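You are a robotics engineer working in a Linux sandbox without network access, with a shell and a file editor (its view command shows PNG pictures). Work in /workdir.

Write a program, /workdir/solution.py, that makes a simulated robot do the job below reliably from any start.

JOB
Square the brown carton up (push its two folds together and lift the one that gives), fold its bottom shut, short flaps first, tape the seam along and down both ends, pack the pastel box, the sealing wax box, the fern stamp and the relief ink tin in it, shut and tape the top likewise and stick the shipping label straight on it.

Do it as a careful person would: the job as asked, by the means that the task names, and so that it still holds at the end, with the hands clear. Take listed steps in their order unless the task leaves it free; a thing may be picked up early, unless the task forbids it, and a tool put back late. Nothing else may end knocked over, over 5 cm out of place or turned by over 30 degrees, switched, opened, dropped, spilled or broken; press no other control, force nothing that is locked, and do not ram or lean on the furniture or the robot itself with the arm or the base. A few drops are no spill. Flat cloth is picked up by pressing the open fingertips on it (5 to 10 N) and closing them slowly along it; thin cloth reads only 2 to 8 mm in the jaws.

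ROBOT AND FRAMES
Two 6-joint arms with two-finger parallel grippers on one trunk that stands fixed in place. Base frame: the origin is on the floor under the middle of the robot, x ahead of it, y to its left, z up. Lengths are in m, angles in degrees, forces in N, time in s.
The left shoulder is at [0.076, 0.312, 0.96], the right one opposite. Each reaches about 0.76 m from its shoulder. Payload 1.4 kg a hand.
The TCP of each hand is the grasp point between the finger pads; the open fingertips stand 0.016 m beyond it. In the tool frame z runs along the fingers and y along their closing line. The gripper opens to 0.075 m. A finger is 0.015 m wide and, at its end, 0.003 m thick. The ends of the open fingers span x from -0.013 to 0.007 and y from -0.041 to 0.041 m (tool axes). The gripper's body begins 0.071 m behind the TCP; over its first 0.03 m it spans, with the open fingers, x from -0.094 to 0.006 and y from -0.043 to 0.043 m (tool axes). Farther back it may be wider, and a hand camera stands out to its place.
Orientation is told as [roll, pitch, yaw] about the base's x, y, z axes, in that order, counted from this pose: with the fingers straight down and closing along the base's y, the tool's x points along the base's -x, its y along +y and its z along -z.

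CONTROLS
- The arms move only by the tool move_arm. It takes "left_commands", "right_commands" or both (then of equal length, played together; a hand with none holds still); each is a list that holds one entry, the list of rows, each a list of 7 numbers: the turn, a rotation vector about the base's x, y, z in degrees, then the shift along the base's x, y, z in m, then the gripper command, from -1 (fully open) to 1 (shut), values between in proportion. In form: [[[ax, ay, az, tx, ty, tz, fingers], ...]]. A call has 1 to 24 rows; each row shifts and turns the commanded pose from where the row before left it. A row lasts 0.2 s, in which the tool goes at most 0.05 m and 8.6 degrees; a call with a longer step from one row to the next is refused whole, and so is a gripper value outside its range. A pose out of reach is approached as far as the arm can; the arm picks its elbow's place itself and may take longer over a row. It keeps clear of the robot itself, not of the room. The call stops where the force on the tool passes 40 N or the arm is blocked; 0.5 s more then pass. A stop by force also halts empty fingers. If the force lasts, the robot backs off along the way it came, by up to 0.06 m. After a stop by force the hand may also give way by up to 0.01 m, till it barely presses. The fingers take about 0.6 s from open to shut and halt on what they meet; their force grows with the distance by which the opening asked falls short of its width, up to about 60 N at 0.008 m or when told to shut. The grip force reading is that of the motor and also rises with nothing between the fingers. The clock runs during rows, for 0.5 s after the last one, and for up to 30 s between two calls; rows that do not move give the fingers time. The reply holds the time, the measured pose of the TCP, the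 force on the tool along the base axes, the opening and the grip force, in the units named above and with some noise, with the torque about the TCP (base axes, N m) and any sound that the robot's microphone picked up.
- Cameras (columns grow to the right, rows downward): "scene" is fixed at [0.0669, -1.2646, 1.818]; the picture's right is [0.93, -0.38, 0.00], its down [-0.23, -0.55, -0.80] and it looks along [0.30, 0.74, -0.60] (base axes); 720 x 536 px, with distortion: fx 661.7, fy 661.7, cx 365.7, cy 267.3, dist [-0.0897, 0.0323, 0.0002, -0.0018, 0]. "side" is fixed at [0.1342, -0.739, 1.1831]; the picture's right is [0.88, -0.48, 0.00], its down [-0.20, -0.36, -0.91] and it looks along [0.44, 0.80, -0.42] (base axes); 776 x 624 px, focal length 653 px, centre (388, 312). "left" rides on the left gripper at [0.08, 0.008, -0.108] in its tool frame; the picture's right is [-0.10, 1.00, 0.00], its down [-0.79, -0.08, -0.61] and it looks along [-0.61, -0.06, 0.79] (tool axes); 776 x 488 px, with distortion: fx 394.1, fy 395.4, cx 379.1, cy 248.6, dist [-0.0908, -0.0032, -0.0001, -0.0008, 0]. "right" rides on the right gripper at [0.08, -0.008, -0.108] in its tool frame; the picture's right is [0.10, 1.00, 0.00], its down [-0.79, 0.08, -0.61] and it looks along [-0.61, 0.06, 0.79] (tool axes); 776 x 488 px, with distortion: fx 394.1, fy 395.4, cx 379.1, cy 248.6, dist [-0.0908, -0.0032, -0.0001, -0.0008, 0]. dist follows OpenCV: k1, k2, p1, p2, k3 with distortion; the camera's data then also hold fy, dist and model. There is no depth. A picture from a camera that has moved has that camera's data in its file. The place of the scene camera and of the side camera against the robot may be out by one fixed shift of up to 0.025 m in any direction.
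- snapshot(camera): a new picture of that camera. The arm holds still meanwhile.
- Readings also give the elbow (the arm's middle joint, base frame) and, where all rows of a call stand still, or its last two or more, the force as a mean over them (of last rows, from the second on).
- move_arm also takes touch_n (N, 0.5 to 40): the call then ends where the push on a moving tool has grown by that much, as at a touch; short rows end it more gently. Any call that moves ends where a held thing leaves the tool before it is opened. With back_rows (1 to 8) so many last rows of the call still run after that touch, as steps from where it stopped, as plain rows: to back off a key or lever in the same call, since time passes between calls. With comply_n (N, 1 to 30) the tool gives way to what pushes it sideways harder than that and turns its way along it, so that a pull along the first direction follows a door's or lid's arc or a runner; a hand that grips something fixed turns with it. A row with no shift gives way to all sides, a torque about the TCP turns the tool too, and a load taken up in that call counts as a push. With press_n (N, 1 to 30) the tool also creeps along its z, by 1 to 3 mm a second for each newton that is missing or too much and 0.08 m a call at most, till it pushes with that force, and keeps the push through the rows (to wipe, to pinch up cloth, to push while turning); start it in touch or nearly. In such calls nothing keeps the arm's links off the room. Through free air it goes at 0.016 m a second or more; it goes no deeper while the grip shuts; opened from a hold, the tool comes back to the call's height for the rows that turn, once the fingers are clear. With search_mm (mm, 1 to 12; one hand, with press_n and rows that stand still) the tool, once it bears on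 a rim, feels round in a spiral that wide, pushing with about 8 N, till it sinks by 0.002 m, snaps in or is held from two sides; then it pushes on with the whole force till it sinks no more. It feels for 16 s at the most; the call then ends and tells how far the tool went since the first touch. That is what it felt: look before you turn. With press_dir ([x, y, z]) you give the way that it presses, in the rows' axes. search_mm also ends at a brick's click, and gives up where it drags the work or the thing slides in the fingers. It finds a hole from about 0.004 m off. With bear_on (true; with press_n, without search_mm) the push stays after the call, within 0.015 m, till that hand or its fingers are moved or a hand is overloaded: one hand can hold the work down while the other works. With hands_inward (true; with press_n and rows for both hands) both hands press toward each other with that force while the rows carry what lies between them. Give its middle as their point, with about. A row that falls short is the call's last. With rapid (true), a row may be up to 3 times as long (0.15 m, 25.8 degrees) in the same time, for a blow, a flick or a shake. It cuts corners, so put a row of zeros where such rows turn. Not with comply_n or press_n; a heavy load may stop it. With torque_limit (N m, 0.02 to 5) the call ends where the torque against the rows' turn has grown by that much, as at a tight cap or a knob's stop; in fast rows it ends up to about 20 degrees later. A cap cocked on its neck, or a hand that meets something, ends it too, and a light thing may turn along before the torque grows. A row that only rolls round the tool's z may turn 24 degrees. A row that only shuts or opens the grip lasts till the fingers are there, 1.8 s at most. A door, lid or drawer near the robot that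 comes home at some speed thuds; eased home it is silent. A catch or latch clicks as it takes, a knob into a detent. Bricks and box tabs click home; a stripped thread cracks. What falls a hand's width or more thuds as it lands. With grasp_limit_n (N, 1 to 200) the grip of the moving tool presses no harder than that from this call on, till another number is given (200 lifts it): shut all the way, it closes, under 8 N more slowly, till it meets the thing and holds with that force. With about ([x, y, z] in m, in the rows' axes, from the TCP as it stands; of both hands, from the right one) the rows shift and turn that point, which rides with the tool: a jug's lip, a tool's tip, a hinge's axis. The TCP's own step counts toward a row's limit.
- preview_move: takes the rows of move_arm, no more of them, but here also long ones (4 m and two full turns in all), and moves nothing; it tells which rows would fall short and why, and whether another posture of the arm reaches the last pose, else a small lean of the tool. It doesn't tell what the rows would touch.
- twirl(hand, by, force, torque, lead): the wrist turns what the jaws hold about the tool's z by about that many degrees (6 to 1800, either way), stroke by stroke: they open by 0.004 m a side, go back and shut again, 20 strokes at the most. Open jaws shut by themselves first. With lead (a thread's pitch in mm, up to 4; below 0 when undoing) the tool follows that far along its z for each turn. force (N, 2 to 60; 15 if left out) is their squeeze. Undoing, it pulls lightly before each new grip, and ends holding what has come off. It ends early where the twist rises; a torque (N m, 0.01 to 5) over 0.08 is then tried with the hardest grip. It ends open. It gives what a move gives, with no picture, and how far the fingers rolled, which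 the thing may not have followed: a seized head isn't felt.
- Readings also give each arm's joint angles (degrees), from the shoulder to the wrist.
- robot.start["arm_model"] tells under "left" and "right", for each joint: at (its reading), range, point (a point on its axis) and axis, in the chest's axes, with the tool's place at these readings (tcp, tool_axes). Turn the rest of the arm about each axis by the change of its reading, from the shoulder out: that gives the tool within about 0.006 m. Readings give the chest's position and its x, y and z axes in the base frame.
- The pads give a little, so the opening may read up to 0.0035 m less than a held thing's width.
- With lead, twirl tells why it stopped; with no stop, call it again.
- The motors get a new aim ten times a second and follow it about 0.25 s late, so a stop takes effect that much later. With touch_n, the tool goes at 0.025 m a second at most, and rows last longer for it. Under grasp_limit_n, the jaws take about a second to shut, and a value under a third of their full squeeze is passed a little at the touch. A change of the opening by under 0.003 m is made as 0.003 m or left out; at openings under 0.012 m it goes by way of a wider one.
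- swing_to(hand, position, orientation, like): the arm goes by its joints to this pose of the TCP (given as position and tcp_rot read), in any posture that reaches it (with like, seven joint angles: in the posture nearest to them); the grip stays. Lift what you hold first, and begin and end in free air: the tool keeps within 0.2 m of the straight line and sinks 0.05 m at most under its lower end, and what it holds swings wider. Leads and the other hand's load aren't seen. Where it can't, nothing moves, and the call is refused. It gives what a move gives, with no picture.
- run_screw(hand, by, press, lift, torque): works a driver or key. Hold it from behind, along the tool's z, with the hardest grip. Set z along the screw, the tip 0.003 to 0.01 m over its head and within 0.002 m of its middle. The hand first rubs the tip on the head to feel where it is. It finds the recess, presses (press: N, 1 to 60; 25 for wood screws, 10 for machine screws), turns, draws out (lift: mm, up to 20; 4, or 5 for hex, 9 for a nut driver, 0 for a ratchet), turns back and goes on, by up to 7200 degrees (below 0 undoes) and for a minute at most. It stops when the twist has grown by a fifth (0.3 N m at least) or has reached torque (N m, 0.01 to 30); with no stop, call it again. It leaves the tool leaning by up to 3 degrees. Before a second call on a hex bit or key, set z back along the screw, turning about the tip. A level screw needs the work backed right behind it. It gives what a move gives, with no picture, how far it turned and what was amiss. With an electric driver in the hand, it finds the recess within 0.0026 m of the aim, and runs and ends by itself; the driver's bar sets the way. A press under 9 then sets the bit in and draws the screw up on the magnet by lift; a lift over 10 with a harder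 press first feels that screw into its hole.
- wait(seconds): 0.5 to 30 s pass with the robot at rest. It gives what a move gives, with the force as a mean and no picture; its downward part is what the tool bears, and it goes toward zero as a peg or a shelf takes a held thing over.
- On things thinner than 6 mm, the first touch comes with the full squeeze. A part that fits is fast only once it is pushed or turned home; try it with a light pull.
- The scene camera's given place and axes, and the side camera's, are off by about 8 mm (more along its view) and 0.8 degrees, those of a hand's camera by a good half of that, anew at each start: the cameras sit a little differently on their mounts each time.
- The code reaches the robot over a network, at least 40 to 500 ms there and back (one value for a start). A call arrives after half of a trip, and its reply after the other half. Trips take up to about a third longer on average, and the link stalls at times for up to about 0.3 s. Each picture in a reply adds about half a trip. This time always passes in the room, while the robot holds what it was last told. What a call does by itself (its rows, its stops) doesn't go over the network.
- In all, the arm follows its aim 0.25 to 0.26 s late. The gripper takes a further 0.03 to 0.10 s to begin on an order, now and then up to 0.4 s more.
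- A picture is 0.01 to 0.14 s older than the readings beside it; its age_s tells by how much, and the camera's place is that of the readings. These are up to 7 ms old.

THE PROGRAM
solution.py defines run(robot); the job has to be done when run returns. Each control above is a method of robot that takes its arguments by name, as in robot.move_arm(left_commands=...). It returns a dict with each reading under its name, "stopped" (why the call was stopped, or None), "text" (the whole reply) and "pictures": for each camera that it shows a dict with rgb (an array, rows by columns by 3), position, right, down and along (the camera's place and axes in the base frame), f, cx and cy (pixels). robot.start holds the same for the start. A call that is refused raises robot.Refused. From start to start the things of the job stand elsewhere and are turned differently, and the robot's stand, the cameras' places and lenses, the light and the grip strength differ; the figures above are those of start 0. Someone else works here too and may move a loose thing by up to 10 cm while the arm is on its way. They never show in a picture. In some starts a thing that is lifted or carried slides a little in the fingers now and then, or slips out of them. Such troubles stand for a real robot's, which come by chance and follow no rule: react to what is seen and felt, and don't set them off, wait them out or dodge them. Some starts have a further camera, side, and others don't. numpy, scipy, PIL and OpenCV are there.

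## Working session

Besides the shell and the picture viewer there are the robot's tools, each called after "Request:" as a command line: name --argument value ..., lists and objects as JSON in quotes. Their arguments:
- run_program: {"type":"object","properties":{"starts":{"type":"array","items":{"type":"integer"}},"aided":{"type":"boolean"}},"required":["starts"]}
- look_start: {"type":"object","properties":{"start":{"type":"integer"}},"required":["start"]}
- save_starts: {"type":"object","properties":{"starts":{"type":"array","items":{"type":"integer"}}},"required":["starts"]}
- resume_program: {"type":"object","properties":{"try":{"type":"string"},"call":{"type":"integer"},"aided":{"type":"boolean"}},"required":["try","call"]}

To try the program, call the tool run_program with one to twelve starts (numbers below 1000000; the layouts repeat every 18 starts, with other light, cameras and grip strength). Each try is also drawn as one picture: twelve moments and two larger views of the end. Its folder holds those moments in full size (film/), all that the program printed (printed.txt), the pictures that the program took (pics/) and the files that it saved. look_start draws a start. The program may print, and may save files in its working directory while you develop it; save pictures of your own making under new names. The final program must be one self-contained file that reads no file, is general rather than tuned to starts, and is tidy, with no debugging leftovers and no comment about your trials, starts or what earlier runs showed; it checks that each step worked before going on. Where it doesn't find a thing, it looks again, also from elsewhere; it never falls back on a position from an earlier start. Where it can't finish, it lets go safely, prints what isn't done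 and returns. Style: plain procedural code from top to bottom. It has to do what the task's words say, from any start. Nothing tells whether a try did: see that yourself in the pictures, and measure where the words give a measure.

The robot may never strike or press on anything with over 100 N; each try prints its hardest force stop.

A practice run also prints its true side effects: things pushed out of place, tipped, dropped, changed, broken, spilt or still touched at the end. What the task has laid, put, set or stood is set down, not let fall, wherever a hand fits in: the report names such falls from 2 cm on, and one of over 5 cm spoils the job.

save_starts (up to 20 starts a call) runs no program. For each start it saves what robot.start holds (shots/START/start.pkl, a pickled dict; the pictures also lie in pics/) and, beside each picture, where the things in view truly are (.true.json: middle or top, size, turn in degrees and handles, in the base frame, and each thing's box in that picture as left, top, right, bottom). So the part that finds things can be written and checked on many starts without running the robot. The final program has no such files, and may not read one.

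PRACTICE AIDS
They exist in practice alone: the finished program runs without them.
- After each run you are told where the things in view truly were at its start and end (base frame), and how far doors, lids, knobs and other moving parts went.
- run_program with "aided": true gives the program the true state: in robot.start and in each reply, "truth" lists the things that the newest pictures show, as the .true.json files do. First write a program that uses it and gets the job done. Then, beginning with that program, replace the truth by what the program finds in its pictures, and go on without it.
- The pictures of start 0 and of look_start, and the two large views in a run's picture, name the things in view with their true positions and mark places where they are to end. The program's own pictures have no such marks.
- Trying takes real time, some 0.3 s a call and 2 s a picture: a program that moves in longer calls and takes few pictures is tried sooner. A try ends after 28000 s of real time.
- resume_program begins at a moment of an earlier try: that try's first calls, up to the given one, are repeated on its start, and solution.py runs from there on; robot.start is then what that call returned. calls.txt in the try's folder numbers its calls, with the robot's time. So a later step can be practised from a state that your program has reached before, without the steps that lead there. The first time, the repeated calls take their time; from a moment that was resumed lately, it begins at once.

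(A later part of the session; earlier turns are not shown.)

Request:
run_program --starts '[78,79,80,82]'

```text
start 78: the program ran to its end; ended at 1462 s after 751 calls; force stops 0; side effects: none; picture: runs/086_start78/film.png
truly, at the start (base frame, m): brown carton middle [0.35, -0.126, 0.722], turned -85.0 degrees; pastel box middle [0.328, 0.237, 0.731], turned 166.0 degrees; brown carton inside top [0.305, -0.13, 0.793], turned -85.0 degrees; sealing wax box middle [0.432, 0.056, 0.73], turned -89.0 degrees; fern stamp middle [0.44, 0.165, 0.732], turned 106.0 degrees; relief ink tin middle [0.355, 0.038, 0.737], turned -140.0 degrees; shipping label middle [0.581, 0.16, 0.795], turned -86.0 degrees; brown carton back wall middle [0.362, -0.266, 0.731], turned to 178.0 degrees (shut 90.0, open 0.0); brown carton back top flap middle [0.448, -0.258, 0.731], turned to 0.0 degrees (shut 90.0, open 0.0); brown carton right top flap middle [0.447, -0.293, 0.724], turned to -0.0 degrees (shut 90.0, open 0.0); brown carton front top flap middle [0.436, -0.119, 0.722], turned to 0.0 degrees (shut 90.0, open 0.0); brown carton left wall middle [0.346, -0.091, 0.728], turned to 2.0 degrees (shut 90.0, open 0.0); brown carton back bottom flap middle [0.276, -0.273, 0.731], turned to 0.0 degrees (shut 90.0, open 0.0); brown carton left top flap middle [0.429, -0.084, 0.728], turned to 0.0 degrees (shut 90.0, open 0.0); brown carton front bottom flap middle [0.264, -0.134, 0.722], turned to 0.0 degrees (shut 90.0, open 0.0); brown carton left bottom flap middle [0.264, -0.099, 0.728], turned to 0.0 degrees (shut 90.0, open 0.0)
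truly, at the end (base frame, m): brown carton middle [0.514, -0.103, 0.773], turned -48.0 degrees; pastel box middle [0.408, -0.121, 0.738], turned -136.0 degrees; brown carton inside top [0.461, -0.152, 0.728], turned -48.0 degrees; sealing wax box middle [0.487, -0.217, 0.737], turned -146.0 degrees; fern stamp middle [0.435, -0.176, 0.735], turned 131.0 degrees; relief ink tin middle [0.44, -0.171, 0.765], turned -96.0 degrees; shipping label middle [0.435, -0.173, 0.825], turned -138.0 degrees; brown carton back top flap middle [0.437, -0.179, 0.823], turned to 90.0 degrees (shut 90.0, open 0.0); brown carton back wall middle [0.411, -0.203, 0.772], turned to 91.9 degrees (shut 90.0, open 0.0); brown carton right top flap middle [0.509, -0.207, 0.819], turned to 89.9 degrees (shut 90.0, open 0.0); brown carton left top flap middle [0.415, -0.1, 0.819], turned to 89.9 degrees (shut 90.0, open 0.0); brown carton front top flap middle [0.488, -0.127, 0.823], turned to 90.2 degrees (shut 90.0, open 0.0); red tape gun middle [0.428, -0.437, 0.749], turned 7.0 degrees; brown carton back bottom flap middle [0.437, -0.179, 0.722], turned to 89.9 degrees (shut 90.0, open 0.0); brown carton left wall middle [0.391, -0.074, 0.772], turned to 88.1 degrees (shut 90.0, open 0.0); brown carton right wall middle [0.534, -0.233, 0.772], turned to 88.1 degrees (shut 90.0, open 0.0)
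truly, parts that move: brown carton back wall turns from 90 (shut) to 0 (open) degrees: 178 at the start, 45 to 178 on the way, 91.9 at the end; brown carton back top flap turns from 90 (shut) to 0 (open) degrees: 0 at the start, -1.5 to 90.4 on the way, 90 at the end; brown carton right top flap turns from 90 (shut) to 0 (open) degrees: -0 at the start, -0.4 to 145.5 on the way, 89.9 at the end; brown carton front top flap turns from 90 (shut) to 0 (open) degrees: 0 at the start, -8.7 to 90.3 on the way, 90.2 at the end; brown carton left wall turns from 90 (shut) to 0 (open) degrees: 2 at the start, 2 to 135 on the way, 88.1 at the end; brown carton back bottom flap turns from 90 (shut) to 0 (open) degrees: 0 at the start, -9 to 90.3 on the way, 89.9 at the end; brown carton left top flap turns from 90 (shut) to 0 (open) degrees: 0 at the start, -1.9 to 145.7 on the way, 89.9 at the end; brown carton front bottom flap turns from 90 (shut) to 0 (open) degrees: 0 at the start, -3.1 to 90.4 on the way, 90 at the end
shut and tape: the gun has slid in the fingers
The job is done.

start 79: the program ran to its end; ended at 1417 s after 680 calls; force stops 0; side effects: none; picture: runs/086_start79/film.png
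truly, at the start (base frame, m): brown carton middle [0.517, -0.143, 0.722], turned -123.0 degrees; pastel box middle [0.418, 0.09, 0.731], turned -46.0 degrees; brown carton inside top [0.48, -0.118, 0.793], turned -123.0 degrees; sealing wax box middle [0.546, 0.081, 0.73], turned 8.0 degrees; fern stamp middle [0.49, 0.197, 0.732], turned -137.0 degrees; relief ink tin middle [0.366, 0.192, 0.737], turned -38.0 degrees; shipping label middle [0.637, 0.083, 0.795], turned -78.0 degrees; brown carton back bottom flap middle [0.368, -0.212, 0.731], turned to 0.0 degrees (shut 90.0, open 0.0); brown carton right bottom flap middle [0.352, -0.244, 0.724], turned to -0.0 degrees (shut 90.0, open 0.0); brown carton front bottom flap middle [0.445, -0.095, 0.722], turned to 0.0 degrees (shut 90.0, open 0.0); brown carton back wall middle [0.44, -0.26, 0.731], turned to 178.0 degrees (shut 90.0, open 0.0); brown carton left bottom flap middle [0.468, -0.068, 0.728], turned to 0.0 degrees (shut 90.0, open 0.0); brown carton left wall middle [0.537, -0.114, 0.728], turned to 2.0 degrees (shut 90.0, open 0.0); brown carton back top flap middle [0.512, -0.307, 0.731], turned to 0.0 degrees (shut 90.0, open 0.0); brown carton front top flap middle [0.589, -0.191, 0.722], turned to 0.0 degrees (shut 90.0, open 0.0); brown carton left top flap middle [0.606, -0.159, 0.728], turned to 0.0 degrees (shut 90.0, open 0.0)
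truly, at the end (base frame, m): brown carton middle [0.515, -0.108, 0.772], turned -44.0 degrees; pastel box middle [0.413, -0.13, 0.738], turned 53.0 degrees; brown carton inside top [0.465, -0.16, 0.728], turned -44.0 degrees; sealing wax box middle [0.499, -0.222, 0.737], turned 42.0 degrees; fern stamp middle [0.449, -0.184, 0.735], turned -44.0 degrees; relief ink tin middle [0.451, -0.182, 0.765], turned 8.0 degrees; shipping label middle [0.637, 0.083, 0.795], turned -78.0 degrees; red tape gun middle [0.549, -0.605, 0.749], turned 22.0 degrees; brown carton front top flap middle [0.49, -0.134, 0.823], turned to 90.3 degrees (shut 90.0, open 0.0); brown carton left top flap middle [0.417, -0.112, 0.819], turned to 90.0 degrees (shut 90.0, open 0.0); brown carton left wall middle [0.39, -0.089, 0.772], turned to 87.6 degrees (shut 90.0, open 0.0); brown carton back top flap middle [0.445, -0.19, 0.823], turned to 90.1 degrees (shut 90.0, open 0.0); brown carton right top flap middle [0.518, -0.212, 0.819], turned to 90.0 degrees (shut 90.0, open 0.0); brown carton front bottom flap middle [0.49, -0.134, 0.722], turned to 90.0 degrees (shut 90.0, open 0.0); brown carton left bottom flap middle [0.417, -0.112, 0.725], turned to 89.7 degrees (shut 90.0, open 0.0); label feeder middle [0.674, 0.091, 0.757], turned -78.0 degrees
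truly, parts that move: brown carton back bottom flap turns from 90 (shut) to 0 (open) degrees: 0 at the start, -2 to 90.3 on the way, 90 at the end; brown carton right bottom flap turns from 90 (shut) to 0 (open) degrees: -0 at the start, -0.1 to 146.2 on the way, 89.7 at the end; brown carton front bottom flap turns from 90 (shut) to 0 (open) degrees: 0 at the start, -2.4 to 90.4 on the way, 90 at the end; brown carton back wall turns from 90 (shut) to 0 (open) degrees: 178 at the start, 45 to 178 on the way, 92.4 at the end; brown carton left bottom flap turns from 90 (shut) to 0 (open) degrees: 0 at the start, 0 to 145.7 on the way, 89.7 at the end; brown carton left wall turns from 90 (shut) to 0 (open) degrees: 2 at the start, 2 to 135 on the way, 87.6 at the end; brown carton back top flap turns from 90 (shut) to 0 (open) degrees: 0 at the start, -2.1 to 90.3 on the way, 90.1 at the end; brown carton front top flap turns from 90 (shut) to 0 (open) degrees: 0 at the start, -8.6 to 90.3 on the way, 90.3 at the end
shut and tape: an arm fell short of its way: stopped in row 4 (right hand): the arm was blocked; the commanded pose is now the measured one
While withdrawing: an arm fell short of its way: stopped in row 4 (right hand): the arm was blocked; the commanded pose is now the measured one
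While withdrawing: an arm fell short of its way: stopped in row 4 (right hand): the arm was blocked; the commanded pose is now the measured one
While withdrawing: an arm fell short of its way: stopped in row 4 (right hand): the arm was blocked; the commanded pose is now the measured one
While withdrawing: an arm fell short of its way: stopped in row 4 (right hand): the arm was blocked; the commanded pose is now the measured one
While withdrawing: an arm fell short of its way: stopped in row 4 (right hand): the arm was blocked; the commanded pose is now the measured one
While withdrawing: an arm fell short of its way: stopped in row 4 (right hand): the arm was blocked; the commanded pose is now the measured one
shut and tape: a hand could not be emptied
While withdrawing: an arm fell short of its way: stopped in row 4 (right hand): the arm was blocked; the commanded pose is now the measured one
While withdrawing: an arm fell short of its way: stopped in row 4 (right hand): the arm was blocked; the commanded pose is now the measured one
shut and tape: an arm fell short of its way: stopped in row 4 (right hand): the arm was blocked; the commanded pose is now the measured one
While withdrawing: an arm fell short of its way: stopped in row 2 (right hand): the arm was blocked; the commanded pose is now the measured one
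While withdrawing: an arm fell short of its way: stopped in row 4 (right hand): the arm was blocked; the commanded pose is now the measured one
While withdrawing: an arm fell short of its way: stopped in row 4 (right hand): the arm was blocked; the commanded pose is now the measured one
shut and tape: a hand could not be emptied
Giving up: shut and tape
While withdrawing: an arm fell short of its way: stopped in row 4 (right hand): the arm was blocked; the commanded pose is now the measured one
Not done: shutting and taping its top, sticking the label on

start 80: the program ran to its end; ended at 1438 s after 734 calls; force stops 0; side effects: none; picture: runs/086_start80/film.png
truly, at the start (base frame, m): brown carton middle [0.467, -0.087, 0.722], turned -63.0 degrees; pastel box middle [0.403, 0.26, 0.731], turned 157.0 degrees; brown carton inside top [0.427, -0.108, 0.793], turned -63.0 degrees; sealing wax box middle [0.498, 0.176, 0.73], turned -103.0 degrees; fern stamp middle [0.547, 0.285, 0.732], turned -41.0 degrees; relief ink tin middle [0.343, 0.122, 0.737], turned 9.0 degrees; shipping label middle [0.618, 0.148, 0.795], turned -92.0 degrees; brown carton left bottom flap middle [0.378, -0.093, 0.728], turned to 0.0 degrees (shut 90.0, open 0.0); brown carton front bottom flap middle [0.39, -0.127, 0.722], turned to 0.0 degrees (shut 90.0, open 0.0); brown carton left wall middle [0.451, -0.056, 0.728], turned to 2.0 degrees (shut 90.0, open 0.0); brown carton back bottom flap middle [0.454, -0.251, 0.731], turned to 0.0 degrees (shut 90.0, open 0.0); brown carton left top flap middle [0.525, -0.019, 0.728], turned to 0.0 degrees (shut 90.0, open 0.0); brown carton back wall middle [0.531, -0.212, 0.731], turned to 178.0 degrees (shut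 90.0, open 0.0); brown carton right bottom flap middle [0.473, -0.281, 0.724], turned to -0.0 degrees (shut 90.0, open 0.0); label feeder middle [0.656, 0.147, 0.757], turned -92.0 degrees; brown carton front top flap middle [0.544, -0.048, 0.722], turned to 0.0 degrees (shut 90.0, open 0.0)
truly, at the end (base frame, m): brown carton middle [0.506, -0.083, 0.772], turned -44.0 degrees; pastel box middle [0.403, -0.107, 0.738], turned -132.0 degrees; brown carton inside top [0.457, -0.135, 0.728], turned -44.0 degrees; sealing wax box middle [0.49, -0.197, 0.737], turned -139.0 degrees; fern stamp middle [0.432, -0.156, 0.735], turned -43.0 degrees; relief ink tin middle [0.436, -0.155, 0.765], turned 55.0 degrees; shipping label middle [0.618, 0.148, 0.795], turned -92.0 degrees; brown carton left top flap middle [0.409, -0.086, 0.82], turned to 88.7 degrees (shut 90.0, open 0.0); brown carton front top flap middle [0.487, -0.103, 0.845], turned to 52.7 degrees (shut 90.0, open 0.0); red tape gun middle [0.551, -0.484, 0.749], turned 48.0 degrees; brown carton back top flap middle [0.431, -0.17, 0.844], turned to 53.2 degrees (shut 90.0, open 0.0); brown carton left wall middle [0.382, -0.063, 0.772], turned to 87.2 degrees (shut 90.0, open 0.0); brown carton right top flap middle [0.509, -0.187, 0.82], turned to 88.7 degrees (shut 90.0, open 0.0); brown carton left bottom flap middle [0.409, -0.086, 0.725], turned to 89.7 degrees (shut 90.0, open 0.0); brown carton back wall middle [0.411, -0.191, 0.772], turned to 92.8 degrees (shut 90.0, open 0.0); brown carton front bottom flap middle [0.482, -0.109, 0.722], turned to 90.0 degrees (shut 90.0, open 0.0)
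truly, parts that move: brown carton left bottom flap turns from 90 (shut) to 0 (open) degrees: 0 at the start, 0 to 146.5 on the way, 89.7 at the end; brown carton front bottom flap turns from 90 (shut) to 0 (open) degrees: 0 at the start, -2 to 90.3 on the way, 90 at the end; brown carton left wall turns from 90 (shut) to 0 (open) degrees: 2 at the start, 2 to 135 on the way, 87.2 at the end; brown carton back bottom flap turns from 90 (shut) to 0 (open) degrees: 0 at the start, -9.3 to 90.3 on the way, 90 at the end; brown carton left top flap turns from 90 (shut) to 0 (open) degrees: 0 at the start, -1.2 to 145.1 on the way, 88.7 at the end; brown carton back wall turns from 90 (shut) to 0 (open) degrees: 178 at the start, 45 to 178 on the way, 92.8 at the end; brown carton right bottom flap turns from 90 (shut) to 0 (open) degrees: -0 at the start, -0.1 to 147.7 on the way, 89.7 at the end; brown carton front top flap turns from 90 (shut) to 0 (open) degrees: 0 at the start, -9.5 to 90.3 on the way, 52.7 at the end
pack: the hand does not hold what it should
shut and tape: the gun has slid in the fingers
shut and tape: the gun has slid in the fingers
shut and tape: the gun has slid in the fingers
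shut and tape: the gun has slid in the fingers
Giving up: shut and tape
Not done: shutting and taping its top, sticking the label on

start 82: the program ran to its end; ended at 452 s after 203 calls; force stops 0; side effects: order gun on the floor; picture: runs/086_start82/film.png
truly, at the start (base frame, m): brown carton middle [0.48, -0.115, 0.722], turned -85.0 degrees; pastel box middle [0.336, 0.211, 0.731], turned 66.0 degrees; brown carton inside top [0.435, -0.118, 0.793], turned -85.0 degrees; sealing wax box middle [0.331, 0.057, 0.73], turned -16.0 degrees; fern stamp middle [0.503, 0.115, 0.732], turned 88.0 degrees; relief ink tin middle [0.415, 0.107, 0.737], turned -91.0 degrees; shipping label middle [0.593, 0.151, 0.795], turned -115.0 degrees; brown carton left bottom flap middle [0.395, -0.086, 0.728], turned to 0.0 degrees (shut 90.0, open 0.0); brown carton front bottom flap middle [0.394, -0.122, 0.722], turned to 0.0 degrees (shut 90.0, open 0.0); label feeder middle [0.628, 0.135, 0.757], turned -115.0 degrees; brown carton back bottom flap middle [0.405, -0.261, 0.731], turned to 0.0 degrees (shut 90.0, open 0.0); brown carton left wall middle [0.477, -0.08, 0.728], turned to 2.0 degrees (shut 90.0, open 0.0); brown carton right bottom flap middle [0.412, -0.296, 0.724], turned to -0.0 degrees (shut 90.0, open 0.0); brown carton back wall middle [0.491, -0.254, 0.731], turned to 178.0 degrees (shut 90.0, open 0.0); brown carton left top flap middle [0.559, -0.073, 0.728], turned to 0.0 degrees (shut 90.0, open 0.0); brown carton right wall middle [0.494, -0.289, 0.724], turned to 2.0 degrees (shut 90.0, open 0.0)
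truly, at the end (base frame, m): pastel box middle [0.336, 0.211, 0.731], turned 66.0 degrees; brown carton inside top [0.435, -0.118, 0.793], turned -85.0 degrees; sealing wax box middle [0.496, 0.39, 0.73], turned 12.0 degrees; fern stamp middle [0.517, 0.296, 0.732], turned 89.0 degrees; relief ink tin middle [0.392, 0.327, 0.737], turned -86.0 degrees; shipping label middle [0.593, 0.151, 0.795], turned -115.0 degrees; brown carton left bottom flap middle [0.395, -0.086, 0.728], turned to 0.0 degrees (shut 90.0, open 0.0); brown carton left wall middle [0.477, -0.08, 0.728], turned to 2.0 degrees (shut 90.0, open 0.0); brown carton front bottom flap middle [0.394, -0.122, 0.722], turned to 0.0 degrees (shut 90.0, open 0.0); brown carton left top flap middle [0.559, -0.073, 0.728], turned to 0.0 degrees (shut 90.0, open 0.0); label feeder middle [0.628, 0.135, 0.757], turned -115.0 degrees; brown carton front top flap middle [0.566, -0.107, 0.722], turned to 0.0 degrees (shut 90.0, open 0.0)
truly, parts that move: brown carton left bottom flap turns from 90 (shut) to 0 (open) degrees: 0 at the start, 0 to 0 on the way, 0 at the end; brown carton front bottom flap turns from 90 (shut) to 0 (open) degrees: 0 at the start, 0 to 0 on the way, 0 at the end; brown carton back bottom flap turns from 90 (shut) to 0 (open) degrees: 0 at the start, 0 to 0 on the way, 0 at the end; brown carton left wall turns from 90 (shut) to 0 (open) degrees: 2 at the start, 2 to 2 on the way, 2 at the end; brown carton right bottom flap turns from 90 (shut) to 0 (open) degrees: -0 at the start, -0 to -0 on the way, -0 at the end; brown carton back wall turns from 90 (shut) to 0 (open) degrees: 178 at the start, 178 to 178 on the way, 178 at the end; brown carton left top flap turns from 90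 (shut) to 0 (open) degrees: 0 at the start, 0 to 0 on the way, 0 at the end; brown carton right wall turns from 90 (shut) to 0 (open) degrees: 2 at the start, 2 to 2 on the way, 2 at the end
ready gun: a thing is not in sight
ready gun: a thing is not in sight
ready gun: a thing is not in sight
ready gun: a thing is not in sight
Giving up: ready gun
Not done: squaring the carton up, shutting and taping its bottom, packing the pastel box, packing the sealing wax box, packing the fern stamp, packing the relief ink tin, shutting and taping its top, sticking the label on
```

```bash
cd /workdir; ls -la deadline; head -c 300 deadline; echo; ls runs/086_start79 runs/086_start82 runs/086_start82/pics; tail -n 45 runs/086_start82/calls.txt | cut -c1-200
```

```text
-rw-r--r-- 1 agent agent 11 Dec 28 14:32 deadline
1798472334

runs/086_start79:
calls.txt
film
film.png
pics
printed.txt
solution.py

runs/086_start82:
calls.txt
film
film.png
pics
printed.txt
solution.py

runs/086_start82/pics:
000_left.json
000_left.png
000_right.json
000_right.png
000_scene.json
000_scene.png
000_side.json
000_side.png
001_scene.json
001_scene.png
004_scene.json
004_scene.png
007_right.json
007_right.png
009_right.json
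009_right.png
012_right.json
012_right.png
014_right.json
014_right.png
020_right.json
020_right.png
022_right.json
022_right.png
025_right.json
025_right.png
028_right.json
028_right.png
032_left.json
032_left.png
034_left.json
034_left.png
037_left.json
037_left.png
041_left.json
041_left.png
043_left.json
043_left.png
046_left.json
046_left.png
048_left.json
048_left.png
051_left.json
051_left.png
054_left.json
054_left.png
056_left.json
056_left.png
059_scene.json
059_scene.png
062_left.json
062_left.png
076_left.json
076_left.png
088_left.json
088_left.png
100_right.json
100_right.png
112_right.json
112_right.png
114_right.json
114_right.png
118_right.json
118_right.png
119_scene.json
119_scene.png
121_right.json
121_right.png
123_right.json
123_right.png
126_right.json
126_right.png
128_right.json
128_right.png
129_scene.json
129_scene.png
140_left.json
140_left.png
141_right.json
141_right.png
142_scene.json
142_scene.png
144_right.json
144_right.png
145_right.json
145_right.png
147_right.json
147_right.png
151_right.json
151_right.png
152_scene.json
152_scene.png
154_right.json
154_right.png
156_right.json
156_right.png
158_right.json
158_right.png
161_right.json
161_right.png
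162_scene.json
162_scene.png
173_left.json
173_left.png
174_right.json
174_right.png
175_scene.json
175_scene.png
178_right.json
178_right.png
179_right.json
179_right.png
181_right.json
181_right.png
185_right.json
185_right.png
186_scene.json
186_scene.png
188_right.json
188_right.png
190_right.json
190_right.png
192_right.json
192_right.png
194_right.json
194_right.png
195_scene.json
195_scene.png
206_left.json
206_left.png
207_right.json
207_right.png
208_scene.json
208_scene.png
212_right.json
212_right.png
213_right.json
213_right.png
215_right.json
215_right.png
219_right.json
219_right.png
220_scene.json
220_scene.png
222_right.json
222_right.png
224_right.json
224_right.png
226_right.json
226_right.png
228_right.json
228_right.png
229_scene.json
229_scene.png
159 363.5 s move_arm
160 363.9 s snapshot
161 369.5 s move_arm
162 369.8 s snapshot
163 373.9 s move_arm
164 374.2 s snapshot
165 374.7 s snapshot
166 376.3 s move_arm
167 377.6 s move_arm
168 379.6 s move_arm
169 380.9 s move_arm
170 382.4 s move_arm
171 384.4 s move_arm
172 389.7 s move_arm
173 392.8 s move_arm
174 398.3 s move_arm
175 398.7 s snapshot
176 399.2 s snapshot
177 399.8 s snapshot
178 405.5 s move_arm
179 406.6 s move_arm
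180 407.6 s move_arm
181 408.0 s snapshot
182 408.7 s snapshot
183 412.7 s move_arm
184 413.0 s snapshot
185 419.1 s move_arm
186 423.5 s move_arm
187 423.9 s snapshot
188 424.4 s snapshot
189 427.3 s move_arm
190 427.7 s snapshot
191 431.4 s move_arm
192 431.7 s snapshot
193 437.4 s move_arm
194 437.7 s snapshot
195 441.6 s move_arm
196 442.0 s snapshot
197 442.5 s snapshot
198 444.1 s move_arm
199 445.3 s move_arm
200 447.3 s move_arm
201 448.6 s move_arm
202 450.1 s move_arm
203 452.1 s move_arm
```

View /workdir/runs/086_start82/film.png

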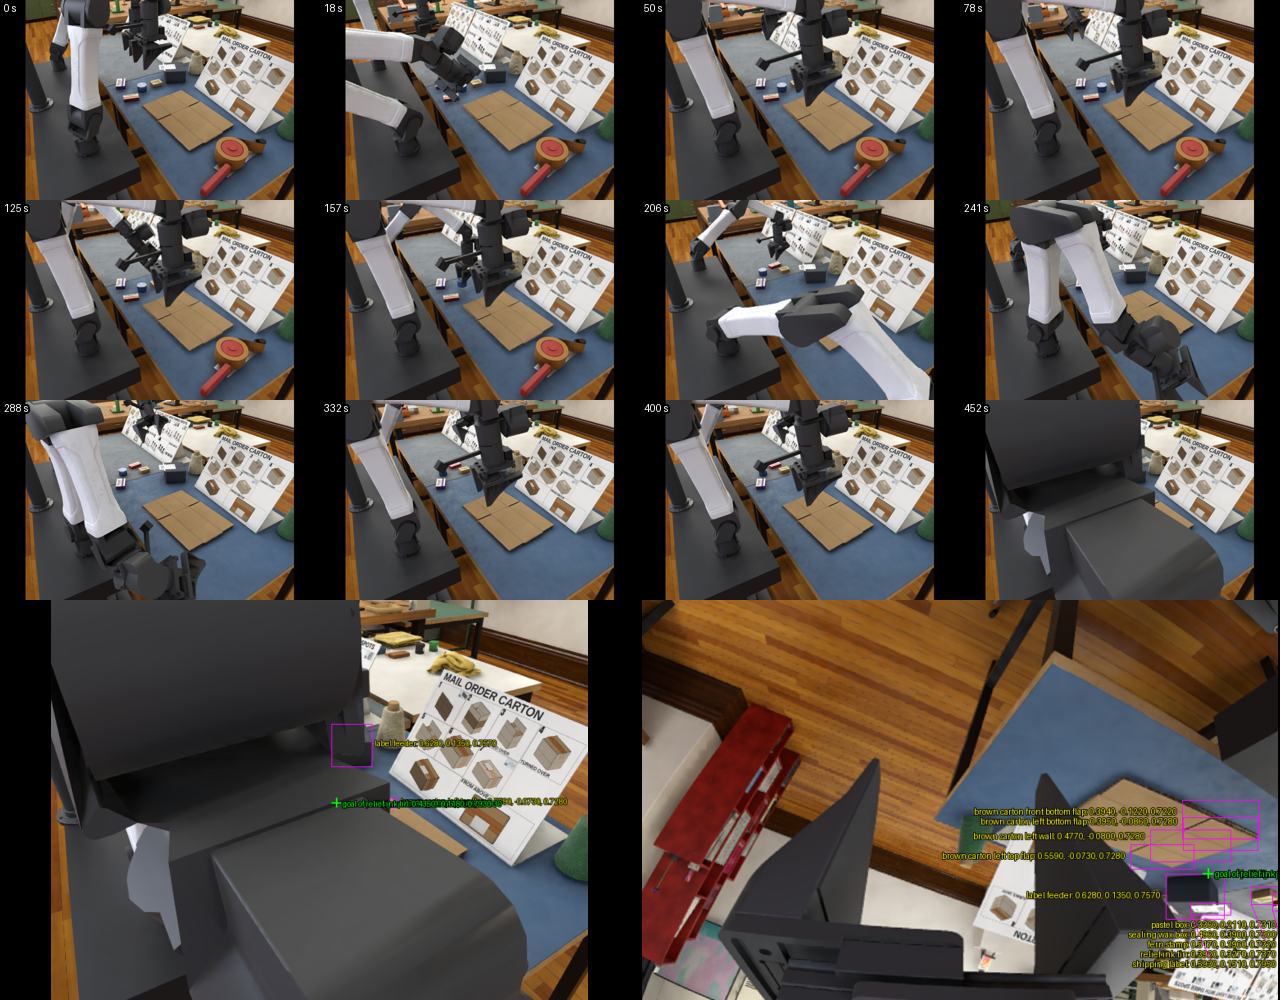

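```bash
cd /workdir; cat > /tmp/mont.py <<'E'
import sys,cv2,numpy as np
out=sys.argv[1]; fs=sys.argv[2:]
ims=[]
for f in fs:
    im=cv2.resize(cv2.imread(f),(520,340)); cv2.putText(im,f.split('/')[-1],(5,20),0,0.7,(0,255,255),2); ims.append(im)
while len(ims)%3: ims.append(np.zeros_like(ims[0]))
cv2.imwrite(out,np.vstack([np.hstack(ims[i:i+3]) for i in range(0,len(ims),3)]))
E
P=runs/086_start82/pics; python3 /tmp/mont.py view/a.jpg $P/000_scene.png $P/004_scene.png $P/100_right.png $P/112_right.png $P/114_right.png $P/119_scene.png
sed -n 78,104p runs/086_start82/calls.txt | tr '\n' ';'; echo; ls runs/086_start80/pics | grep png | tail -n 50 | tr '\n' ' '; echo;  ls runs/086_start79/pics | grep png | tail -n 30 | tr '\n' ' '; echo; tail -n 90 runs/086_start79/calls.txt | tr '\n' ';'; cat runs/086_start80/pics/$(ls runs/086_start80/pics | grep right.json | tail -n 1)
```

```text
78 189.1 s move_arm;79 189.5 s snapshot;80 192.2 s move_arm;81 193.3 s move_arm;82 195.3 s move_arm;83 199.6 s move_arm;84 200.7 s move_arm;85 202.4 s move_arm;86 203.9 s move_arm;87 205.8 s move_arm;88 207.5 s move_arm;89 207.8 s snapshot;90 211.7 s move_arm;91 212.0 s snapshot;92 218.1 s move_arm;93 222.5 s move_arm;94 222.8 s snapshot;95 223.4 s snapshot;96 226.3 s move_arm;97 226.6 s snapshot;98 229.9 s move_arm;99 230.2 s snapshot;100 236.7 s move_arm;101 237.1 s snapshot;102 239.8 s move_arm;103 240.1 s snapshot;104 240.7 s snapshot;
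551_left.png 552_right.png 553_scene.png 556_left.png 557_right.png 558_scene.png 567_left.png 568_right.png 569_scene.png 572_left.png 573_right.png 574_scene.png 592_left.png 593_right.png 594_scene.png 599_right.png 604_right.png 607_left.png 608_right.png 609_scene.png 618_right.png 635_left.png 636_right.png 637_scene.png 640_right.png 644_right.png 647_left.png 648_right.png 649_scene.png 659_right.png 677_left.png 678_right.png 679_scene.png 682_right.png 694_right.png 698_right.png 703_right.png 706_left.png 707_right.png 708_scene.png 717_right.png 734_left.png 735_right.png 736_scene.png 740_right.png 743_right.png 746_left.png 747_right.png 748_scene.png 757_right.png 
524_left.png 525_right.png 526_scene.png 529_left.png 530_right.png 531_scene.png 539_left.png 540_right.png 541_scene.png 544_left.png 545_right.png 546_scene.png 565_left.png 566_right.png 567_scene.png 572_right.png 578_right.png 581_left.png 582_right.png 583_scene.png 595_right.png 651_left.png 652_right.png 653_scene.png 655_right.png 658_right.png 661_left.png 662_right.png 663_scene.png 672_right.png 
591 1227.6 s move_arm;592 1231.2 s move_arm;593 1233.3 s move_arm;594 1234.8 s move_arm;595 1239.0 s move_arm;596 1244.7 s move_arm;597 1249.8 s move_arm;598 1250.8 s swing_to;599 1252.0 s move_arm;600 1253.3 s move_arm;601 1254.9 s move_arm;602 1256.2 s move_arm;603 1257.9 s move_arm;604 1259.5 s move_arm;605 1260.7 s move_arm;606 1262.0 s move_arm;607 1265.1 s move_arm;608 1266.0 s swing_to;609 1266.9 s move_arm;610 1271.2 s move_arm;611 1274.8 s move_arm;612 1277.1 s move_arm;613 1277.3 s snapshot;614 1277.8 s snapshot;615 1278.2 s snapshot;616 1289.7 s move_arm;617 1289.9 s snapshot;618 1292.5 s move_arm;619 1294.7 s move_arm;620 1294.9 s snapshot;621 1297.0 s move_arm;622 1299.7 s move_arm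;623 1300.0 s snapshot;624 1300.4 s snapshot;625 1300.8 s snapshot;626 1304.3 s move_arm;627 1305.7 s move_arm;628 1307.0 s move_arm;629 1308.4 s move_arm;630 1309.8 s move_arm;631 1315.8 s move_arm;632 1318.0 s move_arm;633 1319.2 s move_arm;634 1319.5 s snapshot;635 1320.6 s move_arm;636 1322.2 s move_arm;637 1323.7 s move_arm;638 1325.6 s move_arm;639 1327.1 s move_arm;640 1328.4 s move_arm;641 1330.3 s move_arm;642 1332.5 s move_arm;643 1334.9 s move_arm;644 1336.1 s move_arm;645 1337.0 s move_arm;646 1338.2 s move_arm;647 1341.0 s move_arm;648 1342.7 s move_arm;649 1345.3 s move_arm;650 1346.2 s move_arm;651 1347.2 s move_arm;652 1348.8 s move_arm;653 1352.8 s move_arm;654 1357.4 s move_arm;655 1359.4 s move_arm;656 1360.6 s move_arm;657 1362.0 s move_arm;658 1365.4 s move_arm;659 1366.9 s move_arm;660 1370.8 s move_arm;661 1371.7 s swing_to;662 1373.4 s move_arm;663 1375.8 s move_arm;664 1378.2 s move_arm;665 1379.4 s move_arm;666 1380.8 s move_arm;667 1384.3 s move_arm;668 1385.9 s move_arm;669 1390.4 s move_arm;670 1392.0 s move_arm;671 1396.1 s move_arm;672 1397.0 s swing_to;673 1398.2 s move_arm;674 1403.8 s move_arm;675 1409.2 s move_arm;676 1410.6 s move_arm;677 1412.1 s move_arm;678 1413.5 s move_arm;679 1415.3 s move_arm;680 1416.9 s move_arm;{"position": [0.5605, -0.3952, 0.871], "right": [-0.6861, 0.5949, 0.4188], "down": [-0.0413, -0.6066, 0.794], "along": [0.7264, 0.5274, 0.4407], "f": 394.1, "cx": 379.1, "cy": 248.6, "fy": 395.4, "dist": [-0.0908, -0.0032, -0.0001, -0.0008, 0], "model": "radial", "age_s": 0.018}
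```

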